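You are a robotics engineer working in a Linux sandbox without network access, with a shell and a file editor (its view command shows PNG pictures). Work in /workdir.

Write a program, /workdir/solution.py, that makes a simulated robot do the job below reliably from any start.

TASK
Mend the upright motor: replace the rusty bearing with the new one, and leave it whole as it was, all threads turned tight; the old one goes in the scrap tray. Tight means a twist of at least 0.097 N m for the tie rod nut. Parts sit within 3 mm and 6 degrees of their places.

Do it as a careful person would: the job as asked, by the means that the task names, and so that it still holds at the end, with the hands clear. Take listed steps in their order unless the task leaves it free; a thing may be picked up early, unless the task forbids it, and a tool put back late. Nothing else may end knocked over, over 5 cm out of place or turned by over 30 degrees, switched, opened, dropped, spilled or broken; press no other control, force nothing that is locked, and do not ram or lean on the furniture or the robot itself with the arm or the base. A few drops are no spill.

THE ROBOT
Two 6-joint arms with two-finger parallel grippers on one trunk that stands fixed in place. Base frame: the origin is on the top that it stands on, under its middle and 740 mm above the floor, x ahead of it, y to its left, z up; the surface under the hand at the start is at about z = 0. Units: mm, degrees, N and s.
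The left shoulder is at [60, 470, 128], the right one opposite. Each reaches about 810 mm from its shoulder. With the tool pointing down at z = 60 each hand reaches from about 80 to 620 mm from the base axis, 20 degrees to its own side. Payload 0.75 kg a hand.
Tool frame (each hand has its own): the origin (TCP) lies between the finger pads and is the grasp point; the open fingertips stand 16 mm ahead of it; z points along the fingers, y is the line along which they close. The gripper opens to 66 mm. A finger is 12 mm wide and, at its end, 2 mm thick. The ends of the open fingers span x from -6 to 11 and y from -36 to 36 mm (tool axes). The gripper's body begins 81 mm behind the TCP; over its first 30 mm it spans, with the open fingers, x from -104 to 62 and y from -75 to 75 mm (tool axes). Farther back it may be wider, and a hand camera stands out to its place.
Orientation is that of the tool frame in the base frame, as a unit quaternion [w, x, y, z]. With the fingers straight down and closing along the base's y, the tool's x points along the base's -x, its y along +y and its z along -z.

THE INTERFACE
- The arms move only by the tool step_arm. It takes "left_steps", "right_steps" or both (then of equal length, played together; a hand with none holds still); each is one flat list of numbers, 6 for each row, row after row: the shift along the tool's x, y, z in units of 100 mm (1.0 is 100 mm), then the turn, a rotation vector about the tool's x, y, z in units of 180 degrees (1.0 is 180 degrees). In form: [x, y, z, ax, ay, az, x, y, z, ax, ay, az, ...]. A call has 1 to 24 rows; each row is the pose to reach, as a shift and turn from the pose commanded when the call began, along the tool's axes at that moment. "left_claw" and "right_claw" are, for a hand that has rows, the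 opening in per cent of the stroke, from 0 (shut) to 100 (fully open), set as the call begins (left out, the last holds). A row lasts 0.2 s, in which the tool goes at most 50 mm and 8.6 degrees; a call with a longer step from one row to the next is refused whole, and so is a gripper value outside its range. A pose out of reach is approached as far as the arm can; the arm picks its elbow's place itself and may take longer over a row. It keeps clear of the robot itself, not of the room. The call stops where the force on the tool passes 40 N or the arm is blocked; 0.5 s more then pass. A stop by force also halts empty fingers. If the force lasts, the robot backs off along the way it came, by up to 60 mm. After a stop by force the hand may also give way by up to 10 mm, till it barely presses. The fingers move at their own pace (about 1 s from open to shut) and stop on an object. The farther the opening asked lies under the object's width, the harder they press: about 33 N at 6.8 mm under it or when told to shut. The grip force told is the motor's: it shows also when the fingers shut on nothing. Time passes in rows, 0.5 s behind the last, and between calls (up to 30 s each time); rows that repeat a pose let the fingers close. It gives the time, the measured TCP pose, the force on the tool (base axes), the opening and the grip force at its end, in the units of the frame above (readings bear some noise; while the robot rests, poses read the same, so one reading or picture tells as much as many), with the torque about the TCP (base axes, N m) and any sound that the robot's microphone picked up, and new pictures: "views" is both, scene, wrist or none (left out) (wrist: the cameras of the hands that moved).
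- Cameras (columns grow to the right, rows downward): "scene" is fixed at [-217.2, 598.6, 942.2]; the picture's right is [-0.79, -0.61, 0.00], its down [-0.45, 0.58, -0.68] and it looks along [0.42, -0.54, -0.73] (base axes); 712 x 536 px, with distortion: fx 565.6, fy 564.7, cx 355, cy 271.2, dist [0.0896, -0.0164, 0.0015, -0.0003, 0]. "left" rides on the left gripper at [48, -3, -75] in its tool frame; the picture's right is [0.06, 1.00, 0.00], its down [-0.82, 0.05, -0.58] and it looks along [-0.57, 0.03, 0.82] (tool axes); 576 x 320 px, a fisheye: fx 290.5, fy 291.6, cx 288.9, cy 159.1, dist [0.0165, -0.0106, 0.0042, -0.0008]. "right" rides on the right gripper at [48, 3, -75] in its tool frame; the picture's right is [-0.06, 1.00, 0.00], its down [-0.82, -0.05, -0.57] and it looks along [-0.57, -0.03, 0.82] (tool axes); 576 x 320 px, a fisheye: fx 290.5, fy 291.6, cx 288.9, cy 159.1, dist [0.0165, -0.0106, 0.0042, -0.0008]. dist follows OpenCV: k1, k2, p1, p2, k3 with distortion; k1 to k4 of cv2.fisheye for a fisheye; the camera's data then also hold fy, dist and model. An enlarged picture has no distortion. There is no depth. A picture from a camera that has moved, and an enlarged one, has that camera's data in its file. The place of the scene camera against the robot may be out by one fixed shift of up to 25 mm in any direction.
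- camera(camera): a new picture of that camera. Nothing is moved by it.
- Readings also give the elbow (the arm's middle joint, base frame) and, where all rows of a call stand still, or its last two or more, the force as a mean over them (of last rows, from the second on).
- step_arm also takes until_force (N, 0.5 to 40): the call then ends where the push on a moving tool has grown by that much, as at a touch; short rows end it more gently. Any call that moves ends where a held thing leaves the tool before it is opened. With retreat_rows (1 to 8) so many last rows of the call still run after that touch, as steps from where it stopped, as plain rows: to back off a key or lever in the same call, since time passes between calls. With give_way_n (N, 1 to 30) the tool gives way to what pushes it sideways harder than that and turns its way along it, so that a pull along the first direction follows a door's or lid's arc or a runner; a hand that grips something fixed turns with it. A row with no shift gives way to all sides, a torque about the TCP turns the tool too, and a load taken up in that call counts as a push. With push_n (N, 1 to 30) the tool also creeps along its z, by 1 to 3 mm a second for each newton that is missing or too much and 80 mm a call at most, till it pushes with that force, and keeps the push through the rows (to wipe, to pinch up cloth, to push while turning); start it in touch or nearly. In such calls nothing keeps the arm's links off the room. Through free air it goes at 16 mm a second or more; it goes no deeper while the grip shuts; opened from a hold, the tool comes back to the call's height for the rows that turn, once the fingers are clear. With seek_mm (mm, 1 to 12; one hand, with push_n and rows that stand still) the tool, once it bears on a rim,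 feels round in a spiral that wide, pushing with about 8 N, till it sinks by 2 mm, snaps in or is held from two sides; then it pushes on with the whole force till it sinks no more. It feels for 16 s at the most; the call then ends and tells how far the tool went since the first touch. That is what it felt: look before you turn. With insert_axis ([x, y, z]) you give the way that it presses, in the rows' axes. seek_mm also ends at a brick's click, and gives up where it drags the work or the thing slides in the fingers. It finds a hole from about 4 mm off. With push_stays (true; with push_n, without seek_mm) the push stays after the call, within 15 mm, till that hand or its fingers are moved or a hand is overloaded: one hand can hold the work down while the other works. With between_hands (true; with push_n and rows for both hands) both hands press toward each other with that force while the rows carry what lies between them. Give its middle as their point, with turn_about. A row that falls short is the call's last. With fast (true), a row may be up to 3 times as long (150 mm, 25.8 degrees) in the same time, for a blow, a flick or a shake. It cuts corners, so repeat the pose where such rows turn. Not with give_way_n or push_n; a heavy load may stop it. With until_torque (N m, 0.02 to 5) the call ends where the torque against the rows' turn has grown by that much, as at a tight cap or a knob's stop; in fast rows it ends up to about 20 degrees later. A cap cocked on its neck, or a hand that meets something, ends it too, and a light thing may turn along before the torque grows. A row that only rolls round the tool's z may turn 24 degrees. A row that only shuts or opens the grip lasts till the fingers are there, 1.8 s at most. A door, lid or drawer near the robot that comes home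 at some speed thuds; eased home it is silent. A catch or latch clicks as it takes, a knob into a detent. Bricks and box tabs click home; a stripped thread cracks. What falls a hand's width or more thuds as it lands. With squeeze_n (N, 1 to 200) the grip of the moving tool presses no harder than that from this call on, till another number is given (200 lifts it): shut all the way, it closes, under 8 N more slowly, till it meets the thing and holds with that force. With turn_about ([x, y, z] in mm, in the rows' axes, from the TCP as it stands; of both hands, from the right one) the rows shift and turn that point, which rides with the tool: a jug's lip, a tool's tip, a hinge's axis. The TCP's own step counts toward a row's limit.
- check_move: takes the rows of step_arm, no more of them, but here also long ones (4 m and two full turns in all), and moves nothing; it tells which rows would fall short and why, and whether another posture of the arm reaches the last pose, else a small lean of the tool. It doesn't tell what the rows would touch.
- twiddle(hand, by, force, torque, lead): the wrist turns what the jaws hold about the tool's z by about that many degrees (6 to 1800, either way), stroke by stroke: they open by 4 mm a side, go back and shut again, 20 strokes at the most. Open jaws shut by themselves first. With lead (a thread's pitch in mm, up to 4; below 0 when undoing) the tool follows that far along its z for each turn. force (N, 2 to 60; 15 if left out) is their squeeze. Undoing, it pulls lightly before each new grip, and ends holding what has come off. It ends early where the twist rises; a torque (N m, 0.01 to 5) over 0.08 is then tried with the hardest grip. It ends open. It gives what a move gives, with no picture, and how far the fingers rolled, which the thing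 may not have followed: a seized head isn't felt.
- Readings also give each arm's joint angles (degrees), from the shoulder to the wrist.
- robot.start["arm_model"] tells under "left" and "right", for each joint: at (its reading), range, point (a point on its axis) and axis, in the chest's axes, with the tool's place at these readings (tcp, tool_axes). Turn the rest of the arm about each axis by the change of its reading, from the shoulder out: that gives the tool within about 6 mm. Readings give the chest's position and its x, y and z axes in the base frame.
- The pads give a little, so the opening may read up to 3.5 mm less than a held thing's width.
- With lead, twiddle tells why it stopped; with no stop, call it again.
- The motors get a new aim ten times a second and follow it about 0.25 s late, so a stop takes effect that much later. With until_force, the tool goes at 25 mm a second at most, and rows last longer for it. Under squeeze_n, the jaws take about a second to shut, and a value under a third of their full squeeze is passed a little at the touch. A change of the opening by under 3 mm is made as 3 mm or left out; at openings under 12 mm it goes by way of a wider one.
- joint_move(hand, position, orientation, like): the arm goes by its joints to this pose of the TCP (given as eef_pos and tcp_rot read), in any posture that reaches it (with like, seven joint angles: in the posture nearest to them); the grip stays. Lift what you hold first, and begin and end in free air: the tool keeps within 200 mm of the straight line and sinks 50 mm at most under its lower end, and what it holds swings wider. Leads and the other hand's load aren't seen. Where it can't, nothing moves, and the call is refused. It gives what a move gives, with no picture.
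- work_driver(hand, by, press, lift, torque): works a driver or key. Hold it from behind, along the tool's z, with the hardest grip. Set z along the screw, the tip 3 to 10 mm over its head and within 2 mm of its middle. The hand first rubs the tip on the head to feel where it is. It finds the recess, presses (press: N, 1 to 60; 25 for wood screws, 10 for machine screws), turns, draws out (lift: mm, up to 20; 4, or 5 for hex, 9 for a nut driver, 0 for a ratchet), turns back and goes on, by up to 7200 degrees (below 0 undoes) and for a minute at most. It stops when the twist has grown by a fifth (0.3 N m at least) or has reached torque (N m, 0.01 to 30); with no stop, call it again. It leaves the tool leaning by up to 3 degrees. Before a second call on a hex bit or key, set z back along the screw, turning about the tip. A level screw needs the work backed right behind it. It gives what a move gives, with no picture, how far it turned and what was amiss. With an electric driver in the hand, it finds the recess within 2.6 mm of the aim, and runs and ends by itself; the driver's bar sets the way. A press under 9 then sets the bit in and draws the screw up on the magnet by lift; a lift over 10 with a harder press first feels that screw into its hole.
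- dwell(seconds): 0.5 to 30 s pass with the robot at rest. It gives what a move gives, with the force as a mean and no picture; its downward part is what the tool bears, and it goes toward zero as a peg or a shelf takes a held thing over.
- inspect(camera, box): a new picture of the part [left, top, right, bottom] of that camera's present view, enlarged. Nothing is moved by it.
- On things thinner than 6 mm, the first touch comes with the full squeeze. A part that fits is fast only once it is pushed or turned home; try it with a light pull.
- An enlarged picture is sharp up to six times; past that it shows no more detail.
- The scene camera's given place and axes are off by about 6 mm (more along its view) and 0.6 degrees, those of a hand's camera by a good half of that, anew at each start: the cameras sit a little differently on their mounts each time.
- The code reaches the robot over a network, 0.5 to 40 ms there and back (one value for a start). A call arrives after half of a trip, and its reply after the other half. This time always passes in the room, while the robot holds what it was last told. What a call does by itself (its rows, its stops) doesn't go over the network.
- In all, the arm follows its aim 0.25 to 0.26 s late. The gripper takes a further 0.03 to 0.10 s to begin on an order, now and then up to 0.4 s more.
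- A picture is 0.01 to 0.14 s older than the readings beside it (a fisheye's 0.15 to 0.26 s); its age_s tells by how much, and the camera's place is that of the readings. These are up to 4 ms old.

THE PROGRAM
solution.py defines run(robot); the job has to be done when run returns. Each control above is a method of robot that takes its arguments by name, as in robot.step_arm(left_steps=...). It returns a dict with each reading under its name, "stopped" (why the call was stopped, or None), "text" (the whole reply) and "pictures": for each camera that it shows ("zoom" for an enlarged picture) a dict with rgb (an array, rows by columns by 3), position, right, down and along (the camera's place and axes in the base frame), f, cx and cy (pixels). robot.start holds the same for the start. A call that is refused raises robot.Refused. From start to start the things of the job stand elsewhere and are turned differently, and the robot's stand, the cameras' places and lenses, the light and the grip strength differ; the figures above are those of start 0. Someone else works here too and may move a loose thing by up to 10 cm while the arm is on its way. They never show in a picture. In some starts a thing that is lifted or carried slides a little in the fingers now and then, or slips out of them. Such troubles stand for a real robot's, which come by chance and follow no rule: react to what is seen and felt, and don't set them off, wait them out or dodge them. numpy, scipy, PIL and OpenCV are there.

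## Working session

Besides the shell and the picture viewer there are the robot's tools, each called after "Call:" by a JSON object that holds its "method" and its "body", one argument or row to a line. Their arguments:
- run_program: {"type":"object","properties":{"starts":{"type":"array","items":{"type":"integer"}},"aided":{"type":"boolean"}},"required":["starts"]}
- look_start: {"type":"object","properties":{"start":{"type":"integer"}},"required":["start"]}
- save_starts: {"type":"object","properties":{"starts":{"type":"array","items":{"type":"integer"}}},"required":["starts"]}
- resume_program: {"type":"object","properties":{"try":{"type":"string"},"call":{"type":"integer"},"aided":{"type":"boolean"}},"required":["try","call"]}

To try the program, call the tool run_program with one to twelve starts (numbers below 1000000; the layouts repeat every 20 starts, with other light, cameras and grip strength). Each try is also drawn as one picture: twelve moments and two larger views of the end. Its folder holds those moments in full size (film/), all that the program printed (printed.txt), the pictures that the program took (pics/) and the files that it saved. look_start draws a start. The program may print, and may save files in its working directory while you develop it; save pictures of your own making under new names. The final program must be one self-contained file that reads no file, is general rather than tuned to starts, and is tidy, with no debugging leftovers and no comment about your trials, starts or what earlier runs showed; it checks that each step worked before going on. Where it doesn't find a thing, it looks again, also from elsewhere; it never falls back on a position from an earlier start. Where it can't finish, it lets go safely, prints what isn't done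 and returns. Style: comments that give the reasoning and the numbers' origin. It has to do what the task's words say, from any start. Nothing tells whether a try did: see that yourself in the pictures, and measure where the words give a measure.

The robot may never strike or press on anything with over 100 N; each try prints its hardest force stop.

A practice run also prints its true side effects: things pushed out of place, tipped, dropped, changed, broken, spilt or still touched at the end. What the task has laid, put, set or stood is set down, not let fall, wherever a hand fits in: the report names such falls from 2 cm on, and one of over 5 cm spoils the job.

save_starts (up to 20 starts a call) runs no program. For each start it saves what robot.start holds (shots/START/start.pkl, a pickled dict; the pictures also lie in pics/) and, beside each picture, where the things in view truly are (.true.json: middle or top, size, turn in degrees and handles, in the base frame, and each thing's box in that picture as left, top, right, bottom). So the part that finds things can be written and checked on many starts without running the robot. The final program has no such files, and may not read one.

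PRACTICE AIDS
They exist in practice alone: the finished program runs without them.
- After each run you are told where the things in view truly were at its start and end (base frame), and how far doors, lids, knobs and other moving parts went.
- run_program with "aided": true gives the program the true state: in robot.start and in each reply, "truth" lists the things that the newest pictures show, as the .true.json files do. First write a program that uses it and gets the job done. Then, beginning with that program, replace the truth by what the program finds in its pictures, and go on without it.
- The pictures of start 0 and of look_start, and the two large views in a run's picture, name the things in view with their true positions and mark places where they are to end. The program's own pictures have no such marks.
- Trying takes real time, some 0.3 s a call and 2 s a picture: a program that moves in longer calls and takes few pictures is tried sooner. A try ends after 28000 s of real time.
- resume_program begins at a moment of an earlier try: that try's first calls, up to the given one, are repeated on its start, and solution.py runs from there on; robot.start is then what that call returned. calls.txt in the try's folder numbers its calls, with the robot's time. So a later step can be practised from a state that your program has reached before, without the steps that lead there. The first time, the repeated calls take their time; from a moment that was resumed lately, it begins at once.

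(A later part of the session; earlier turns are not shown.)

```bash
cd /workdir; cat src/50_bench.py
```

```text
# ---------------------------------------------------------------- the things on the bench

class Solid:
    """Room that something takes: an upright prism, a rectangle grown by a radius.

    Unless it is single, it also stands mirrored in the x and y axes.
    """

    def __init__(self, top, radius=0.0, half=(0, 0), at=(0, 0), single=False):
        self.top, self.radius, self.half, self.at, self.single = top, radius, half, at, single

    def distance(self, P):
        xy = P[..., :2] if self.single else np.abs(P[..., :2])
        side = norm((np.abs(xy - self.at) - self.half).clip(0)) - self.radius
        end = np.maximum(P[..., 2] - self.top, -P[..., 2])
        return np.hypot(side.clip(0), end.clip(0)) + np.maximum(side, end).clip(None, 0)


class Thing:
    """Something that the cameras have to find. Its pose is None until they have."""

    rings = {}  # height: radii of the circles by which a first search knows it
    period = 360  # it looks the same after a turn by so much; 0 if it is round
    good = 0.34  # a match scores 0.4 to 0.65 on the thing, and under 0.3 elsewhere
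    doubt = (2, 2, 2, 1, 1)  # in the place that a first search gives: mm, then degrees of tilt

    def __init__(self, name):
        self.name, self.pose = name, None
        self.last = None  # its last pose, while it is missing

    def likeness(self, view, level, xs, ys):
        return np.mean([view.rings(level + z, radii, xs, ys) for z, radii in self.rings.items()], 0)

    def distance(self, P):
        P = (self.pose or self.last).local(P)
        return np.min([solid.distance(P) for solid in self.solids], 0)

    def candidates(self, view, low, high, level=0.0):
        """Places within a rectangle where the picture looks like this thing, best first."""
        step = self.radius ** 0.5 / 3.3  # 0.8 mm for a nut, 3 mm for the motor
        xs, ys = (np.arange(low[i], high[i], step) for i in (0, 1))
        score = self.likeness(view, level, xs, ys).astype(np.float32)
        size = int(self.radius / step) * 2 + 1
        i, j = np.nonzero((score > 0.15) & (score == cv2.dilate(score, np.ones((size, size)))))
        return [np.array([xs[j[k]], ys[i[k]], level]) for k in np.argsort(-score[i, j])]

    def match(self, view, guess, doubt, turns=None):
        """The best fit to a close-up, from a rough pose and the turns that it might have."""
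        if turns is None:
            turns = np.arange(0, min(self.period, 180) or 1, self.yaw_step)
        spread = [*doubt, self.yaw_step / 2.5 if self.period else 0]
        middle = guess.at(self.height / 2 * UP)
        fits = [Match(view, self.shape, pose, middle, spread).search().refine()
                for pose in around(guess, turns)]
        return max(fits, key=lambda fit: fit.score)

    def match_found(self, view, place):
        """The best fit at a place that a search has given. What has fallen may lie askew."""
        fit = self.match(view, Pose(place), self.doubt)
        if self.last is None or self.last.p[2] < 10:
            return fit
        doubt = [self.radius ** 0.5] * 2 + [8, 7, 7]
        best = max((self.match(view, Pose(place, turn(tilt)), doubt)
                    for tilt in (0 * X, *20 * radial(np.arange(0, 360, 60)))),
                   key=lambda other: other.score)
        best.score *= 0.9  # so much is gained just by the wider choice
        return best if best.score > fit.score else fit

    def is_it(self, fit):
        return fit.score > self.good

    def bounds(self, place):
        """The middle and radius of a close-up of it."""
        return place + self.height / 2 * UP, 1.25 * self.radius + 7

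    def lose(self, last):
        self.pose, self.last = None, last

    def place_at(self, pose):
        """Takes a seen pose; of the turns that look alike, the one nearest to the last counts."""
        off = pose.yaw - (self.pose or self.last or pose).yaw
        pose, = around(pose, [wrap(off, self.period or 1e-6) - off])
        if pose.tilt < 5:  # no more than a match's error
            pose = upright(flat(pose.p, max(pose.p[2], 0)), pose.yaw)
        self.pose, self.last = pose, None


class Motor(Thing):
    rings = {48: [84], 135: [55], 152: [22.5]}
    radius, height, yaw_step = 120.0, 153.0, 15
    doubt = (7.5, 7.5, 10, 3, 3)  # no camera has been set right yet when it is searched for
    solids = [Solid(10, half=(84, 84)), Solid(15, 6.6, at=(73.1, 73.1)),  # plate and its bolts
              Solid(49, 84), Solid(54.5, 6.6, at=(52.1, 52.1)),  # flange and its bolts
              Solid(123, 63), Solid(114, half=(25, 26), at=(-65, 0), single=True),  # body, box
              Solid(125, 10, (0, 68)), Solid(ROD_TOP, 4, at=(0, 68)), Solid(SHAFT_TOP, 8)]
    housing = housing_shape()
    shape = Shape(housing, shield_shape(SHIELD_SEAT))


class Tray(Thing):
    radius, height, period, yaw_step = 86.0, TRAY_RIM, 180, 20
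    doubt = (16, 16, 2, 1, 1)  # the red patch is off its middle where a part of it is hidden
    solids = [Solid(TRAY_FLOOR, half=TRAY_HALF)] + [
        Solid(TRAY_RIM, 3, (TRAY_HALF - 3) * along, (TRAY_HALF - 3) * along[::-1])
        for along in np.eye(2)]
    shape = tray_shape()

    def likeness(self, view, level, xs, ys):
        """It is the only large red thing."""
        image, shown = view.plan(level + TRAY_RIM / 2, xs, ys)
        red = shown & (image[..., 0] > 1.6 * image[..., 1:].max(2) + 10)
        return cv2.GaussianBlur(red.astype(np.float32), (0, 0), 35 / (xs[1] - xs[0]))


# How far a grip may lean: to push a part on to the motor without its swivelling, and just to
# carry it, before the hand meets the bench.
GENTLE, STEEP = 24, 48


class Part(Thing):
    """A thing that is taken in the hand. `seat` is its place in the motor's frame."""

    tips = 3.0  # the fingertips come down to this far above its foot
    pad = 3.0  # its axis lies here along the tool's x: 3 is the middle of the fingertips
    sides = {0: 0.0}  # the ways round to grip it, where that makes a difference, with their costs

    def __init__(self, name, seat):
        super().__init__(name)
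        self.seat = Pose(seat)

    @property
    def alike(self):
        """Turns about its axis that make no difference to the hand or to the motor."""
        return np.arange(0, 360, self.period or 15)

    def grip(self, lean, side=0):
        """Its pose in the tool's frame, for a tool that leans about the line it closes along."""
        a = np.radians(lean)  # the lower corner of the 10 mm wide fingertip keeps its height
        touch = (self.tips + 4 * np.cos(a) + 5 * abs(np.sin(a))) * UP
        return Pose((self.pad, 0, TIP - 4)) @ Pose(touch, downward(side, lean)).inverse()

    def grips(self, steepest=GENTLE):
        """Grips with their costs. Leaning forward gives the camera too flat a view."""
        return [((lean / (18 if lean > 0 else 25)) ** 2 + price, self.grip(lean, side))
                for lean in range(-steepest, steepest + 1, 4) for side, price in self.sides.items()]

    def hooks(self):
        """Like grips, but with the shut fingertips set on top of it, and the hand at any roll."""
        hooks = []
        for lean, roll in product(range(20, 57, 3), range(0, 360, 15)):
            R = downward(0, lean) @ turn(roll * UP)
            corner = np.abs(R[2, :2]) @ (5, 1.6)  # the tips' lowest corner is so far under them
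            tips = Pose((-5, 0, self.height + corner), R)  # there they catch a bearing's bore
            hooks.append(((lean / 50) ** 2, Pose((3, 0, TIP)) @ tips.inverse()))
        return hooks

    def held_in(self, width):
        """The pads give by up to 3.5 mm, and a nut is 2 mm wider across its corners."""
        return self.width - 4 < width < self.width + 2

    def outline(self):
        """Points round it, in its own frame."""
        e = radial(np.arange(0, 360, 30.0))
        return np.vstack([flat(s.at, z) + (s.radius + np.abs(e[:, :2]) @ s.half)[:, None] * e
                          for s in self.solids for z in (0, s.top)])


class Nut(Part):
    rings = {11: [4.6, 6.5]}
    radius, height, period, yaw_step = 7.5, 11.0, 60, 20
    solids, shape = [Solid(11, 7.5)], nut_shape()
    width, opening = 13.0, 26.0
    pad = 0.0  # on the wrist's axis, so that a roll turns it in place
    entry, rest = ROD_TOP, THREAD_START  # its foot's height where it meets the motor, and stops


class Bearing(Part):
    rings = {11: [8, 10.4, 14.8, 17]}
    radius, height, period, yaw_step = 17.5, 11.0, 0, 1
    solids, shape = [Solid(11, 17.5)], bearing_shape()
    width, opening = 35.0, 52.0
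    entry, rest = SHAFT_TOP, BEARING_SEAT

    def __init__(self, name, rusty):
        super().__init__(name, BEARING_SEAT * UP)
        self.rusty = rusty

    def is_it(self, fit):
        """Rust shows 1.3 to 1.6 times as much red as green, steel about as much of each."""
        face = np.multiply.outer((9.4, 12.6, 16), radial(np.arange(0, 360, 15))) + self.height * UP
        red, green, _ = np.median(fit.view.colours(fit.view.project(fit.pose.at(face))), (0, 1))
        return super().is_it(fit) and (red > 1.2 * green) == self.rusty


class Shield(Part):
    rings = {10: [55], 27: [22.5]}
    radius, height, period, yaw_step = 78.0, 28.0, 180, 15
    doubt = (5, 5, 2, 1, 1)
    solids, shape = [Solid(13, 56), Solid(28, 23.5), Solid(11, 10, (0, 68))], shield_shape()
    width, opening = 47.0, 66.0
    tips = 13.5  # by the hub, between the ribs
    alike = np.zeros(1)  # it goes back the way round that it was
    sides = {side: abs(wrap(side, 180)) / 90 for side in range(0, 360, 60)}  # best, both lugs show
    entry, rest = ROD_TOP, SHIELD_SEAT


SPARE = 4.0 * UP  # a part that has slid up in the fingers is let go by up to so much too high
BACK = Pose(-45 * UP)  # drawn back by so much from a grip, the camera sees the whole part


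@lru_cache
def hand_points(opening):
    """Points on the hand in the tool's frame, and the room that each of them should have."""
    points = []
    for z in (16, 9, 2, -6, -16, -28, -40, -54, -70):  # the fingers are wedges
        x0, x1, y0, y1 = (np.interp(-z, (-16, 16, 40, 54, 70), edge) for edge in (
            (-2, -13, -22, -28, -20), (9, 15, 20, 28, 20), (0, 3, 5, 6, 6), (2, 16, 25, 27, 27)))
        points += [(x, side * (opening / 2 + y), z) for x in np.linspace(x0, x1, 3)
                   for y in (y0, y1) for side in (-1, 1)]
    points += [(x, y, z) for x in (-18, 0, 18) for y in range(-76, 77, 19) for z in (-72, -101)]
    points += [(x, y, z) for y in (-21, 0, 21) for x, z in  # the rail; a bracket on its back
               ((-38, -85), (-63, -110), (-82, -103), (-101, -94), (-115, -122), (-94, -131))]
    points += [(x, y, z) for y in (-11, 11) for x, z in ((52, -72), (62, -84), (52, -95))]  # camera
    points = np.array(points, float)
    return points, np.interp(-points[:, 2], (-TIP, 72), (1.5, 18))


class Bench:
    """All that stands on the bench, and the search for tool poses and ways that keep clear."""

    LOW, HIGH = (-50, -520), (520, 520)  # the part of its top that the arms can reach
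    # The robot's own fixed parts: the mast's foot, clamp and leaning pole, and the arms' feet.
    FIXED = [(Pose(), Solid(40, 51)), (Pose(), Solid(80, 38)),
             (Pose((0, 0, 50), turn(-19 * Y)), Solid(600, 24)),
             *((Pose((60, y, 0)), solid) for y in (-470, 470)
               for solid in (Solid(25, 112), Solid(180, 72)))]

    def __init__(self):
        self.motor, self.tray = Motor("motor"), Tray("scrap tray")
        self.nuts = [Nut(f"{name} nut", (0, y, NUT_SEAT))
                     for name, y in zip(("first", "second"), RODS)]
        self.shield = Shield("end shield", SHIELD_SEAT * UP)
        self.old, self.new = Bearing("rusty bearing", True), Bearing("new bearing", False)
        self.things = [self.motor, self.tray, *self.nuts, self.shield, self.old, self.new]
        self.clutter = []  # points of the top where something unknown was seen
        self.spots = {}  # the places on it that are kept for parts

    def seat(self, part, z=None):
        """A part's pose on the motor: in its seat, or with its foot at z above that."""
        seat = self.motor.pose @ part.seat
        return seat if z is None else Pose(flat(seat.p, z), seat.R)

    def mounted(self, part):
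        """Whether a part is on its rods or shaft."""
        if part.pose is None or not isinstance(part, Part):
            return False
        off = part.pose.p - self.seat(part).p
        return norm(off[:2]) < 4 and part.rest - 9 < part.pose.p[2] < part.entry and part.pose.tilt < 5

    def on_motor(self, pose):
        return pose.p[2] > 100 and norm((pose.p - self.motor.pose.p)[:2]) < 100

    def distance(self, P, but=None):
        """From each point to the nearest thing, or to where a missing one was; not to the top."""
        return np.min([solid.distance(pose.local(P)) for pose, solid in self.FIXED]
                      + [thing.distance(P) for thing in self.things
                         if (thing.pose or thing.last) and thing is not but], 0)

    def hides(self, point, eye, but):
        """Whether a known thing lies at a point, or between it and the eye."""
        ray = point + np.outer(np.arange(0, 300, 3.0), unit(eye - point))
        return self.distance(ray, but).min() < 1

    def motor_shape(self):
        """The motor as it stands now."""
        if self.mounted(self.shield):
            return self.motor.shape
        bearings = [bearing_shape(b.pose.p[2]) for b in (self.old, self.new) if self.mounted(b)]
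        return Shape(self.motor.housing, inside_shape(), *bearings)

    def clearance(self, arm, q, opening, but=None, more=0.0):
        """Least ratio of the room there is to the room wanted, over the hand and the forearm."""
        tool, (points, wanted) = arm.tool_at(q), hand_points(round(opening))
        if more and arm.load:
            load = arm.held.at(arm.load.outline())
            points, wanted = np.vstack([points, load]), np.r_[wanted, np.zeros(len(load))]
        wrist, elbow = tool.at(arm.WRIST), arm.chain(q)[2][2]
        links = np.vstack([np.linspace(tool.at(-130 * UP), wrist, 3), np.linspace(wrist, elbow, 8)])
        P = np.vstack([tool.at(points), links])
        room = np.minimum(self.distance(P, but), P[:, 2]) - np.r_[0 * wanted, [40] * len(links)]
        return (room / (np.r_[wanted, [20] * len(links)] + more)).min()

    @staticmethod
    def overreach(tool):
        """How far the hand reaches into the back of the bench, where the leaflet's easel stands.

        That is 265 mm high and leans away by half of its height.
        """
        x, _, z = tool.at(hand_points(66)[0]).T
        return beyond((x - z / 2)[z < 280].max(initial=0), 245)

    def stance(self, arm, held, poses, opening, but=None):
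        """Of these poses for a held frame, the easiest to take: its cost and the tool's pose."""
        best = np.inf, None
        for pose in poses:
            tool = pose @ held.inverse()
            q = arm.joints_for(tool)
            # Corrections need some swing too; and near the shoulder the arm is in its own way.
            if q is None or q[0] > arm.limits[0, 1] - 0.7 or min(
                    norm((p - arm.shoulder)[:2]) for p in (tool.p, tool.at(arm.WRIST))) < 200:
                continue
            # Away from a stretched elbow, a sharp wrist, the joints' ends and the leaflet.
            cost = ((beyond(45, q[2]) / 15) ** 2 + (beyond(q[4], 100) / 12) ** 2
                    + (beyond(q[0], 73) / 4) ** 2 + (q[5] / 300) ** 2
                    + (beyond(abs(q[5]), 150) / 15) ** 2 + (q[3] / 80) ** 2
                    + (self.overreach(tool) / 30) ** 2)
            if cost < best[0] and arm.joints_for(tool @ BACK, q) is not None:
                ratio = self.clearance(arm, q, opening, but)
                cost += 6 * beyond(1, ratio) if ratio > (0.35 if opening else 0.1) else np.inf
                best = min(best, (cost, tool), key=lambda option: option[0])
        return best

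    def plan(self, arms, grips, stops, opening, but=None):
        """The arm and grip that serve all stops best. Each stop is a list of poses to choose from.

        Returns their cost and, if there is a way, the arm, the grip and the tool's poses.
        """
        best, least = None, np.inf
        for price, held in sorted(grips, key=lambda grip: grip[0]):
            for k, arm in enumerate(arms):
                cost, tools = price + 0.3 * k, []  # the first arm is preferred
                for poses in stops:
                    if cost < least:
                        extra, tool = self.stance(arm, held, poses, opening, but)
                        cost, tools = cost + extra, tools + [tool]
                if cost < least:
                    best, least = (arm, held, tools), cost
        return least, best

    def slide(self, arms, arm, tool, part):
        """A short, clear way for a hooked part to where a grip gets at it, or None.

        It is a shift, and a turn that stands the hand up as it goes.
        """
        tips, upward = tool.at(TIP * UP), unit(np.cross(UP, tool.R[:, 2]))
        steps, best, least = np.linspace(0, 1, 9)[1:, None], None, np.inf
        for mm, yaw in product(range(30, 151, 20), ANY_WAY):
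            by = mm * radial(yaw)
            track = part.pose.p + steps * by + 5 * UP
            if track[-1, 0] < 30 or self.distance(track, part).min() < part.radius + 5:
                continue  # too near the bench's front edge, or to some other thing
            cost, degrees = min(
                (np.mean([self.stance(arm, Pose(), [tool.nudged(x, tips)], 0, part)[0]
                          for x in steps * np.r_[by, degrees * upward]]) + mm / 100, degrees)
                for degrees in (0, 10, 20))
            if cost < least:
                there = around(part.pose.moved(by), part.alike)
                cost += self.plan(arms, part.grips(STEEP), [there], part.opening, part)[0]
            if cost < least:
                best, least = (by, degrees * upward), cost
        return best

    def route(self, arm, end, opening):
        """Joint angles that lead up, across and down to `end`, no higher than the way needs."""
        def rise(q, z):
            path, tool = [q], arm.tool_at(q)
            while tool.p[2] < z - 1:
                tool = tool.moved(min(40, z - tool.p[2]) * UP)
                inward = unit(flat(arm.shoulder - tool.p))
                for pull in (0, 15, 40, 80):  # a stretched arm has to draw in as it rises
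                    q = arm.joints_for(tool.moved(pull * inward), path[-1])
                    if q is not None and q[2] > min(25, path[-1][2]) - 5:
                        path, tool = path + [q], tool.moved(pull * inward)
                        break
                else:
                    break
            return path

        def straight(a, b):
            """Turning the joints evenly would swing the hand out round the shoulder."""
            path = arm.ramp(a, b, 20)
            places = np.linspace(arm.tool_at(a).p, arm.tool_at(b).p, len(path) + 1)[1:-1]
            pulled = [arm.joints_for(Pose(p, arm.tool_at(q).R), q) for p, q in zip(places, path)]
            return path[:-1] if any(q is None for q in pulled) else pulled

        best, lowest = (0.3, None), max(arm.tool.p[2], arm.tool_at(end).p[2])
        for z in np.arange(lowest, max(lowest, 330) + 1, 25):
            up, down = rise(arm.q, z), rise(end, z)[::-1]
            across = straight(up[-1], down[0])
            ratio = min([self.clearance(arm, q, opening, more=12) for q in across]
                        + [1 - self.overreach(arm.tool_at(q)) / 200 for q in across]
                        + [self.clearance(arm, q, max(opening, arm.width)) for q in up[1:]]
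                        + [self.clearance(arm, q, opening) for q in down])
            if ratio > best[0] + 0.05:
                # The corners are given twice: the arm lags, and would cut them.
                best = ratio, up[1:] + up[1:][-1:] + across + down[:-1][:1] + down
            if ratio >= 1:
                break
        return best[1]
```

```bash
cd /workdir; cat src/60_job.py
```

```text
# ---------------------------------------------------------------- looking and handling

class Worker:
    """Finds things, takes them and puts them down. What goes wrong raises Trouble."""

    def __init__(self, robot):
        self.scene, self.bench = Eye(robot, "scene"), Bench()
        self.arms = [Arm(robot, "left"), Arm(robot, "right")]
        self.arm = self.arms[0]  # the one at work; the other is parked

    # -- moving

    def travel(self, arm, goal, claw=None):
        """Takes a hand to a pose on a clear way; an empty one sets its fingers as it goes."""
        if arm is not self.arm:
            self.park(self.arm)
            self.arm = arm
        if not arm.in_step:
            arm.get_in_step()
        end, claw = arm.joints_for(goal), None if arm.load else claw
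        if end is not None:
            arm.recall(end)
            end = arm.joints_for(goal, end)
        path = end is not None and self.bench.route(arm, end, arm.width if claw is None else claw)
        if not path:
            raise Trouble(f"the {arm.name} arm has no clear way to {goal.p.round()}")
        stopped = arm.drive(path, claw=claw)
        if stopped:
            raise Trouble(f"the {arm.name} arm was stopped: {stopped}")
        arm.learn_sag(end)

    def park(self, arm):
        """Out to its own side, with the fingers above the 265 mm high leaflet."""
        place = Pose((285, 0.93 * arm.shoulder[1], 310), downward(0))
        if norm(arm.tool.p - place.p) > 25:
            self.travel(arm, place, claw=66)

    def plan(self, grips, stops, opening, but=None, arms=None, needed=True):
        arms = arms or sorted(self.arms, key=lambda arm: arm is not self.arm)
        _, way = self.bench.plan(arms, grips, stops, opening, but)
        if way is None and needed:
            raise Trouble(f"no hand gets at {stops[0][0].p.round()}")
        return way

    def watch(self, point, distance, arms=None, turns=ANY_WAY):
        """Points a hand camera at a place. Returns the arm."""
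        # The fingertips show 26 degrees off the tool's axis. The camera sees well between open
        # fingers; past a held part it has to look on the other side.
        ahead = Pose(self.arm.mount.p + distance * turn((-14 if self.arm.load else -42) * Y) @ UP)
        grips = [(((lean + 15) / 20) ** 2, ahead @ Pose(R=downward(0, lean).T))
                 for lean in range(-35, 16, 10)]
        arm, _, (tool,) = self.plan(grips, [around(Pose(point), turns)], 66, arms=arms)
        self.travel(arm, tool, claw=66)
        return arm

    # -- looking

    def look(self, eye, *close_up):
        """A picture in which what the hand holds is masked."""
        view = eye.look(*close_up)
        if eye is self.arm and eye.load:
            view.cover(eye.mount.local(eye.held.at(eye.load.outline())), 6)
        return view

    def spot(self, eye, thing, near=None, level=0.0):
        """Searches one camera's view of a level, and checks the likely places on close-ups."""
        bench, view = self.bench, self.look(eye)
        low, high = (bench.LOW, bench.HIGH) if near is None else (near[:2] - 130, near[:2] + 130)
        places = thing.candidates(view, low, high, level)[:30]
        if level:
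            places.insert(0, flat(near, level))
        elif thing is not bench.motor:
            places = [place for place in places
                      if not bench.hides(place + thing.height * UP, view.camera.p, thing)]
        for place in places[:4]:
            fit = thing.match_found(self.look(eye, *thing.bounds(place)), place)
            if thing.is_it(fit):
                return fit
        return None

    def search(self, thing):
        """Looks where a thing was, then with the scene camera, then all over the bench.

        Returns the camera that has found it, and the match.
        """
        def on_motor(arm):
            self.fix(self.watch(flat(last.p, 140), 200, [arm]))
            return arm, self.spot(arm, thing, last.p, 140) or self.spot(arm, thing, last.p, 122)

        def on_bench(station):
            arm = self.watch(flat(station, thing.height / 2), 330)
            return arm, self.spot(arm, thing)

        last = thing.last
        stations = [flat((x, y)) for x in (220, 70) for y in (-90, 90, -280, 280)]
        looks = [lambda: (self.scene, self.spot(self.scene, thing))]
        if last:
            stations.sort(key=lambda station: norm(station - last.p))
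            looks.insert(0, partial(on_bench, last.p))
            if self.bench.on_motor(last):
                looks.insert(0, partial(on_motor, self.arm))
                looks += [partial(on_motor, arm) for arm in self.arms if arm is not self.arm]
        for look in looks + [partial(on_bench, station) for station in stations]:
            with suppress(Trouble):
                eye, fit = look()
                if fit:
                    return eye, fit
        raise Trouble(f"the {thing.name} is nowhere to be seen")

    def find(self, thing):
        """Makes sure that a thing's place is known."""
        if not thing.pose:
            thing.place_at(self.search(thing)[1].pose)

    def fix(self, arm, mm=2.0, degrees=0.7):
        """Sees where the hand truly is, from the motor's edges. Returns the match."""
        motor, view = self.bench.motor, self.look(arm)
        for scale in (1, 3):
            fit = Match(view, self.bench.motor_shape(), motor.pose, view.camera.p,
                        scale * np.repeat([mm, degrees], 3)).search().refine()
            if fit.score > motor.good and fit.support > 60:
                arm.sighted(motor.pose @ fit.pose.inverse() @ arm.tool)
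                return fit
        return None

    def check(self, arm, thing):
        """Takes a close look at a thing and notes its pose. False if it isn't about there."""
        bench, guess = self.bench, thing.pose
        doubt = (3, 3, 2, 1, 1) if guess.tilt < 5 else (3, 3, 3, 3, 3)
        if bench.on_motor(guess):
            self.fix(arm)
        if bench.mounted(thing):  # then only its height is open, which the slanting view tells
            guess, doubt = Pose(bench.seat(thing, guess.p[2]).p, guess.R), (0.3, 0.3, 3, 0.7, 0.7)
        fit = thing.match(self.look(arm, *thing.bounds(guess.p)), guess, doubt,
                          [0] if thing.period == 180 else None)
        if not thing.is_it(fit):
            fit = None if bench.on_motor(guess) else self.spot(arm, thing, guess.p)
        if fit:
            thing.place_at(fit.pose)
        else:
            thing.lose(guess)
        return bool(fit)

    def check_hold(self, arm):
        """Sees how the part sits in the fingers now; it may have slid, or fallen out."""
        part, guess = arm.load, arm.tool @ arm.held
        if not part.held_in(arm.width):
            raise Trouble(f"the {part.name} has slipped from the fingers")
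        view, middle = arm.look(*part.bounds(guess.p)), guess.at(part.height / 2 * UP)
        fits = []
        for scale in (1, 3):
            spread = scale * np.array([1.5, 1.5, 1.5, 3, 3, 3 if part.period else 0])
            fits.append(Match(view, part.shape, guess, middle, spread).search(60 * scale).refine())
            if fits[0].score > part.good:
                break
        fit = max(fits, key=lambda fit: fit.score)
        if fit.score < 0.8 * part.good:  # the fingers shade it
            raise Trouble(f"the {part.name} sits askew in the fingers")
        arm.held = arm.tool.inverse() @ fit.pose

    def free_spot(self, part, near, holds):
        """Poses for a part on a bare place of the bench: roomy, easy to reach, yet near.

        `holds` lists the ways to hold it: cost, arm and grip.
        """
        bench, options = self.bench, []
        grid = np.array([(x, y, 0.0) for x in range(50, 340, 20) for y in range(-480, 481, 20)])
        rooms = np.min([bench.distance(grid + 5 * UP, part)]
                       + [norm(grid - spot) - other.radius for other, spot in bench.spots.items()
                          if other is not part], 0) - part.radius
        for place, room in zip(grid[rooms > 18], rooms[rooms > 18]):
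            cost = (beyond(60, room) / 30 + norm(place - flat(near)) / 300
                    + beyond(place[0] + part.radius, 220) / 50)
            for price, arm, held in holds:
                extra, tool = bench.stance(arm, held, around(Pose(place + SPARE), ANY_WAY[::4]),
                                           part.opening, part)
                if tool:
                    options.append((cost + price + extra, place, arm))
        radius = part.radius + 18
        for _, place, arm in sorted(options, key=lambda option: option[0]):
            poses = around(Pose(place), ANY_WAY)
            if (all(norm(point - place) > radius for point in bench.clutter)
                    and self.plan(part.grips(8), [poses], part.opening, part, needed=False)
                    and (arm.load or self.bare(arm, place, radius))):
                bench.spots[part] = place
                return poses
        raise Trouble(f"there is no free place for the {part.name}")

    def bare(self, arm, place, radius):
        """Whether a round patch of the bench shows no edges; shadows are too soft to count."""
        span = np.arange(-radius, radius + 1, 2.0)
        view = self.watch(place, 160 + 1.5 * radius, [arm]).look()
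        image, shown = view.plan(0, place[0] + span, place[1] + span)
        slope = np.hypot(*(norm(cv2.Sobel(image, cv2.CV_32F, *k, scale=0.125))
                           for k in ((1, 0), (0, 1))))
        patch = np.hypot(span[None], span[:, None]) < radius
        i, j = np.nonzero(patch & shown & (slope > 14))
        if len(i) >= 5:
            self.bench.clutter += list(place + np.c_[span[j], span[i], 0 * i][::len(i) // 100 + 1])
        return len(i) < 5 and shown[patch].mean() > 0.7

    # -- taking and putting down

    def approach(self, arm, part, tool, claw):
        """Looks at a part from just behind a tool pose that was planned for it.

        Returns that pose put right, or None if the part isn't where it was thought.
        """
        planned = part.pose
        self.travel(arm, tool @ BACK, claw=claw)
        if not self.check(arm, part) or np.abs(planned.gap(part.pose)).max() > 12:
            return None
        return part.pose @ planned.inverse() @ tool

    def grasp(self, part, arm, tool):
        """Grips a part and lifts it. False if it isn't where it was thought."""
        goal = self.approach(arm, part, tool, part.opening)
        if goal is None:
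            return False
        if arm.line(goal, mm=12, until_force=25):
            raise Trouble(f"the hand has met something on its way to the {part.name}")
        if self.bench.mounted(part):
            self.fix(arm)
        arm.settle(goal, mm=0.9, height=1.5)
        self.shut(arm, part)
        self.lift(arm, part)
        return True

    def take(self, part, destination, steepest=GENTLE):
        """Takes a part in a grip that also serves at one of the destination's poses."""
        for _ in range(7):
            self.find(part)
            way = self.plan(part.grips(steepest), [around(part.pose, part.alike), destination],
                            part.opening, part, needed=False)
            if way is None:
                self.put_aside(part)
            elif self.grasp(part, way[0], way[2][0]):
                return way[0]
        raise Trouble(f"the {part.name} can't be got hold of")

    def spot_for(self, part):
        """Poses on a free spot that a part can be carried to, or None if no grip reaches it."""
        plans = [self.bench.plan([arm], part.grips(STEEP), [around(part.pose, part.alike)],
                                 part.opening, part) for arm in self.arms]
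        holds = [(cost, *way[:2]) for cost, way in plans if way]
        return self.free_spot(part, part.pose.p, holds) if holds else None

    def put_aside(self, part):
        """Moves a part to where it is easier to take, unless it isn't where it was thought."""
        spot = self.spot_for(part)
        if spot is None:
            self.drag(part)
            return
        arm, _, (tool, _) = self.plan(part.grips(STEEP), [around(part.pose, part.alike), spot],
                                      part.opening, part)
        if self.grasp(part, arm, tool):
            self.set_down(arm, self.carry(arm, spot, 30))

    def drag(self, part):
        """Slides a part that no grip reaches over the bench, under the shut fingertips."""
        arm, _, (tool,) = self.plan(part.hooks(), [around(part.pose, range(0, 360, 3))], 0, part)
        move = self.bench.slide(self.arms, arm, tool, part)
        if move is None:
            raise Trouble(f"the {part.name} is hemmed in")
        goal = self.approach(arm, part, tool, 0)
        if goal is None:
            return
        arm.line(goal.moved(5 * UP), mm=8, until_force=25)
        arm.settle(goal.moved(5 * UP), mm=1, height=2)
        arm.lower(goal.moved(-UP), TIP * UP, mm=3, force=7)
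        arm.shift(-4 * UP)  # 2 to 3 N, so that the tips stay down
        start = arm.tool.at(TIP * UP)
        arm.shift(*move, mm=4, until_force=25)
        part.pose = part.pose.moved(flat(arm.tool.at(TIP * UP) - start))
        arm.shift(15 * UP)
        arm.line(arm.tool @ BACK, mm=12)
        self.check(arm, part)

    def shut(self, arm, part):
        arm.claw(0)
        if not part.held_in(arm.width):
            raise Trouble(f"the fingers have missed the {part.name}")

    def lift(self, arm, part):
        """Draws a gripped part straight up until it is clear."""
        lowest = part.pose.at(part.outline())[:, 2].min()
        rise = ROD_TOP + 15 - lowest if self.bench.on_motor(part.pose) else 25
        arm.load, arm.held, part.pose = part, arm.tool.inverse() @ part.pose, None
        stopped = arm.shift(rise * UP)
        if stopped:
            raise Trouble(f"the {part.name} did not come away: {stopped}")
        self.check_hold(arm)

    def carry(self, arm, poses, height):
        """Brings the held part to so high above the easiest of these poses; returns that pose."""
        _, _, (tool,) = self.plan([(0, arm.held)], [[pose.moved(SPARE) for pose in poses]],
                                  arm.load.opening, arms=[arm])
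        tool = tool.moved(-SPARE)
        self.travel(arm, tool.moved(height * UP))
        return tool @ arm.held

    def release(self, arm):
        """Lets go, and draws the hand back to where it sees the part."""
        part = arm.load
        arm.relax()
        part.place_at(arm.tool @ arm.held)
        arm.claw(part.opening)
        arm.load = None
        arm.line(arm.tool @ BACK, mm=12)

    def set_down(self, arm, place):
        """Lowers the held part on to a place that it hovers over, till it bears."""
        part = arm.load
        self.check_hold(arm)
        goal = place @ arm.held.inverse()
        arm.line(goal.moved(6 * UP), mm=12, until_force=25)
        if (arm.tool @ arm.held).p[2] < place.p[2] + 11:
< truncated lines 320-329 >
...rry(arm, around(bench.seat(part, part.rest), part.alike), hover)

        def at(z):
            return Pose(flat(seat.p, z), seat.R) @ arm.held.inverse()

        for _ in range(4):
            if part is not bench.shield:  # which hides the motor; earlier sightings serve then
                self.fix(arm)
            self.check_hold(arm)
            arm.line(at(part.entry + 3), mm=6)  # the chamfers catch what is under 2 mm off
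            arm.settle(at(part.entry + 3), arm.held.p, mm=0.5, height=2)
            arm.lower(at(part.entry - 4), arm.held.p, mm=3, force=13)
            self.check_hold(arm)
            if (arm.tool @ arm.held).p[2] < part.entry - 2.5:
                break
            arm.line(at(part.entry + 14), mm=6)
        else:
            raise Trouble(f"the {part.name} does not go on")
        arm.lower(at(part.rest), arm.held.p, mm=6, force=13)
        self.release(arm)

    def press(self, part):
        """Presses a part down with both fingertips, set beside the shaft."""
        top = around(part.pose.moved((part.height - part.tips) * UP), ANY_WAY)
        arm, _, (tool,) = self.plan(part.grips(), [top], 23, part, self.arms)
        self.travel(arm, tool @ BACK, claw=part.opening)
        self.fix(arm)
        arm.line(tool.moved(4 * UP), mm=12, claw=23)
        arm.settle(tool.moved(4 * UP), mm=0.9, height=2)
        # Push fits take up to 30 N, and the reading holds some 8 N of the joints' friction.
        # The soft arm gives by up to 2 mm for each newton.
        arm.shift(-90 * UP, mm=3.8, until_force=38)
        arm.line(tool @ BACK, mm=12, claw=part.opening)

    def recover(self):
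        """After a mishap: sets down what is still held, frees the fingers and draws back."""
        arm, part = self.arm, self.arm.load

        def holding():
            arm.rest()
            return arm.load and part.held_in(arm.width)

        if holding():
            pose = arm.tool @ arm.held
            if pose.p[2] > (ROD_TOP if self.bench.on_motor(pose) else 12):  # it hangs free
                with suppress(Trouble):
                    spot = self.free_spot(part, pose.p, [(0, arm, arm.held)])
                    self.set_down(arm, self.carry(arm, spot, 30))
        if holding():  # there is nothing better than to lower it till it bears
            with suppress(Trouble):
                arm.line(arm.tool.moved(-(arm.tool @ arm.held).p[2] * UP), mm=4, until_force=18)
            arm.relax()
        if arm.load:
            part.lose(arm.tool @ arm.held)
            arm.load = None
        arm.claw(min(66, max(arm.width + 14, 26)))
        with suppress(Trouble):
            arm.line(arm.tool @ Pose(-35 * UP), mm=12, until_force=25)


# ---------------------------------------------------------------- the job

class Repair(Worker):
    """The steps of the job. Each starts from what is known now, so that it can be repeated."""

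    TIGHT = 0.17  # N m beyond the wrist's friction: 0.097 is asked, and readings scatter by 0.02
    END = 167.0  # the strokes use the last joint's range of 175 degrees up to here

    def get_ready(self):
        """Finds the motor, and sets all three cameras and both arms' readings by it."""
        bench, motor = self.bench, self.bench.motor
        for arm in self.arms:
            self.park(arm)
            arm.calibrate()
        eye, fit = self.search(motor)
        seen_from = fit.pose.inverse() @ eye.camera
        motor.pose = upright(flat(fit.pose.p), fit.pose.yaw)
        bench.shield.pose = bench.seat(bench.shield)
        self.arms.sort(key=lambda arm: norm(arm.shoulder - motor.pose.p))
        box_side = sum(self.learn(arm) for arm in self.arms)
        if not box_side:
            raise Trouble("the hand cameras do not find the motor")
        if eye is self.scene:
            eye.camera = motor.pose @ seen_from
        if box_side < 0:
            motor.pose = around(motor.pose, [180])[0]
        for part in (*bench.nuts, bench.shield):
            part.pose = bench.seat(part)

    def learn(self, arm):
        """Views of the motor from several sides tell the errors of an arm's readings.

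        Only the terminal box tells the motor from itself turned half round. Returns how much
        better it fits on the side where it is supposed to be.
        """
        motor, box_side = self.bench.motor, 0.0
        for turns in (ANY_WAY, *np.split(ANY_WAY, 4)):
            try:
                self.watch(flat(motor.pose.p, 135), 200 if arm.sightings else 270, [arm], turns)
            except Trouble:
                continue
            if not arm.calibrated:
                arm.calibrate()
            if not arm.sightings:  # the first view may be 50 mm and 6 degrees off
                fit = self.spot(arm, motor, motor.pose.p)
                if not fit:
                    continue
                flip = 180 * round(wrap(motor.pose.yaw - fit.pose.yaw) / 180)
                arm.sighted(motor.pose @ around(fit.pose, [flip])[0].inverse() @ arm.tool)
            fit = self.fix(arm, 3.0, 1.2)
            if fit:
                other = Match(fit.view, fit.shape, *around(fit.pose, [180]), fit.pivot, fit.spread)
                box_side += fit.score - other.refine().score
                self.anchor()
        return box_side

    def anchor(self):
        """Shifts and turns the motor to where the errors of both arms come out least."""
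        bench = self.bench

        def split(x):
            frame = Pose().nudged(np.r_[x[:2], 0, 0, 0, x[2]], bench.motor.pose.p)
            return [(arm, errors, frame) for arm, errors in zip(self.arms, np.split(x[3:], 2))]

        def misfit(x):
            return np.concatenate([arm.misfit(errors, frame) for arm, errors, frame in split(x)])

        start = np.r_[0, 0, 0, self.arms[0].errors, self.arms[1].errors]
        for arm, errors, frame in split(least_squares(misfit, start, loss="soft_l1", max_nfev=30).x):
            arm.refit(errors, frame)
        bench.motor.pose = frame @ bench.motor.pose
        bench.shield.pose = bench.seat(bench.shield)

    # -- the nuts

    def wrench(self, nut):
        """The arm and tool pose for turning a nut: upright, or leaning as little as will do."""
        grips = [((lean / 1.5) ** 2, nut.grip(-lean)) for lean in range(14)]
        arm, _, (tool,) = self.plan(grips, [around(nut.pose, ANY_WAY)], nut.opening, nut)
        return arm, tool

    def grip_nut(self, arm, tool, nut, way):
        """Rolls back and grips the nut's flats. Returns the stroke that there is room for."""
        def stance():
            """`tool` rolled to the first pair of flats within the joint's range."""
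            first = -way * self.END - arm.sense * arm.joints_for(tool)[5]
            roll = first + way * (way * (nut.pose.yaw - tool.yaw - first) % 60)
            touch = nut.pose.p + (nut.tips + 4 + 15 * np.sin(np.radians(tool.tilt))) * UP
            return Pose(touch, tool.R @ turn(-roll * UP)) @ Pose((4 - TIP) * UP)

        def roll_to(goal):
            arm.roll(arm.sense * (arm.joints_for(goal)[5] - arm.aim[5]))

        if arm is not self.arm or norm(arm.tool.p - stance().p) > 8:
            self.travel(arm, stance() @ Pose(-30 * UP), claw=nut.opening)
        roll_to(stance())
        if not self.check(arm, nut):
            raise Trouble(f"the {nut.name} is not on its rod")
        goal = stance()
        if abs(arm.tool.gap(goal)[5]) > 10:
            roll_to(goal)
        arm.settle(goal, (0, 0, TIP - 4), mm=0.8)
        self.shut(arm, nut)
        return self.END - way * arm.sense * arm.aim[5]

    def turn_nut(self, arm, nut, by):
        arm.roll(by)
        height = np.clip(nut.pose.p[2] + by / 360 * PITCH, NUT_SEAT, THREAD_START)
        nut.pose = upright(flat(nut.pose.p, height), nut.pose.yaw + by)

    def unscrew(self, nut):
        """Undoes a nut stroke by stroke, and lays it on the bench."""
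        self.find(nut)
        if not self.bench.mounted(nut):  # it has slipped from the fingers
            self.clear_away(nut)
            return
        arm, tool = self.wrench(nut)
        spot = self.free_spot(nut, tool.p, [(0, arm, tool.inverse() @ nut.pose)])
        for count in range(12):  # 7 strokes of 300 degrees come short of the 6 turns, 8 suffice
            stroke = self.grip_nut(arm, tool, nut, 1)
            last = nut.pose.p[2] > THREAD_START - 0.55 or count > 7 and nut.pose.p[2] > THREAD_START - 1.5
            arm.shift(UP)  # the nut rises by 1 mm in a stroke
            self.turn_nut(arm, nut, stroke)
            if last:
                self.lift(arm, nut)
                self.set_down(arm, self.carry(arm, spot, 30))
                return
            arm.claw(nut.opening)
        raise Trouble(f"the {nut.name} does not come off")

    def screw_on(self, nut):
        """Puts a nut on its rod, runs it down and feels it tight."""
        self.find(nut)
        if not self.bench.mounted(nut):
            self.insert(self.take(nut, around(self.bench.seat(nut, nut.rest), nut.alike)))
        arm, tool = self.wrench(nut)
        self.travel(arm, tool @ Pose(-30 * UP), claw=nut.opening)
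        idle = []  # the twist reading is the wrist motor's, so it includes that joint's friction
        for by in (30, -6, -5, -5, -5, -5, -5):
            arm.roll(by)
            idle.append(arm.twist)
        idle = np.median(idle[2:])
        for _ in range(14):
            stroke = self.grip_nut(arm, tool, nut, -1)
            arm.shift(-2 * UP)  # a light push lets the thread start
            # Quickly till half a millimetre, which is 150 degrees, above the seat.
            free = np.clip((nut.pose.p[2] - NUT_SEAT - 0.5) / PITCH * 360, 0, stroke)
            self.turn_nut(arm, nut, -free)
            twist, stroke = 0.0, stroke - free
            while stroke > 3 and twist < self.TIGHT:
                step = 6 if twist < 0.06 else 3  # once seated, a degree adds 0.012 N m
                self.turn_nut(arm, nut, -step)
                twist, stroke = abs(arm.twist - idle), stroke - step
                if twist >= self.TIGHT:  # a second reading guards against the scatter
                    arm.rest()
                    twist = (twist + abs(arm.twist - idle)) / 2
            arm.relax()
            arm.claw(nut.opening)
            if twist >= self.TIGHT:
                if self.check(arm, nut) and nut.pose.p[2] < NUT_SEAT + 1:
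                    arm.line(arm.tool @ Pose(-30 * UP), mm=12)
                    return
                raise Trouble(f"the {nut.name} binds before it is down")
        raise Trouble(f"the {nut.name} does not get tight")

    # -- the shield and the bearings

    def clear_away(self, part):
        """Takes a part off the motor and lays it on the bench."""
        for _ in range(4):
            self.find(part)
            if not self.bench.on_motor(part.pose):
                return
            self.put_aside(part)
        raise Trouble(f"the {part.name} is still on the motor")

    def uncover(self):
        self.clear_away(self.bench.shield)
        self.bench.old.pose = self.bench.seat(self.bench.old)

    def scrap(self, part):
        """Sets a part down in the tray, and sees that it lies there."""
        tray = self.bench.tray

        def floor():
            """Its middle if the hand gets at that, or else towards one of its ends."""
            self.find(tray)
            return [pose for x in (0, -30, 30)
                    for pose in around(tray.pose @ Pose((x, 0, TRAY_FLOOR)), ANY_WAY)]

        def inside():
            self.find(part)
            return (np.abs(tray.pose.local(part.pose.p)) < (*(TRAY_HALF - part.radius), 12)).all()

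        if floor() and inside():
            return
        arm = self.take(part, floor(), STEEP)
        for _ in range(4):
            place, planned = self.carry(arm, floor(), 70), tray.pose
            if self.check(arm, tray) and np.abs(planned.gap(tray.pose)).max() < 10:
                place = tray.pose @ planned.inverse() @ place
                self.set_down(arm, Pose(flat(place.p, TRAY_FLOOR), place.R))
                break
        if arm.load or not self.check(arm, part) or not inside():
            raise Trouble(f"the {part.name} is not in the tray")

    def fit(self, part):
        """Puts a bearing or the shield in its seat, and makes sure that it is right down."""
        def high():
            """How far it stands above its seat, by a fresh look."""
            if not self.check(self.arm, part) or not self.bench.mounted(part):
                raise Trouble(f"the {part.name} is not on the motor")
            return part.pose.p[2] - part.rest

        self.find(part)
        if not self.bench.mounted(part) or part.pose.p[2] > part.rest + 4:
            for arm in self.arms:
                arm.snapped = False
            self.insert(self.take(part, around(self.bench.seat(part), part.alike)))
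        else:
            self.watch(part.pose.p, 170)
        for presses in range(4):
            # A bearing stops under 1 mm short of home, too little to be sure of in a picture.
            sure = part is not self.bench.new or any(arm.snapped for arm in self.arms) or presses > 2
            if high() < 1.5 and sure:
                return
            if part.pose.p[2] > part.rest + 4 or presses > 2:
                raise Trouble(f"the {part.name} is not seated")
            self.press(part)

    # -- the whole

    def steps(self):
        bench = self.bench
        return [("find the motor", self.get_ready),
                *((f"find the {x.name}", partial(self.find, x)) for x in (bench.tray, bench.new)),
                # The shield needs the most room, so it has the first choice.
                ("find a place for the end shield", partial(self.spot_for, bench.shield)),
                *((f"take the {nut.name} off", partial(self.unscrew, nut)) for nut in bench.nuts),
                ("take the end shield off", self.uncover),
                ("put the rusty bearing in the scrap tray", partial(self.scrap, bench.old)),
                *((f"put the {x.name} on", partial(self.fit, x)) for x in (bench.new, bench.shield)),
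                *((f"screw the {x.name} tight", partial(self.screw_on, x)) for x in bench.nuts)]

    def attempt(self, name, step):
        """Does a step, and after a mishap tidies up and does it again. Returns if it worked."""
        for _ in range(5):
            try:
                step()
                return True
            except Trouble as trouble:
                print(f"While trying to {name}: {trouble}.")
            with suppress(Trouble):
                self.recover()
        return False


def run(robot):
    job = Repair(robot)
    steps = job.steps()
    while steps and job.attempt(*steps[0]):
        steps.pop(0)
    if not job.attempt("take the hand away", partial(job.park, job.arm)):
        steps.append(("take the hand away", None))
    print("Not done: " + "; ".join(name for name, _ in steps) if steps else "The motor is mended.")
```

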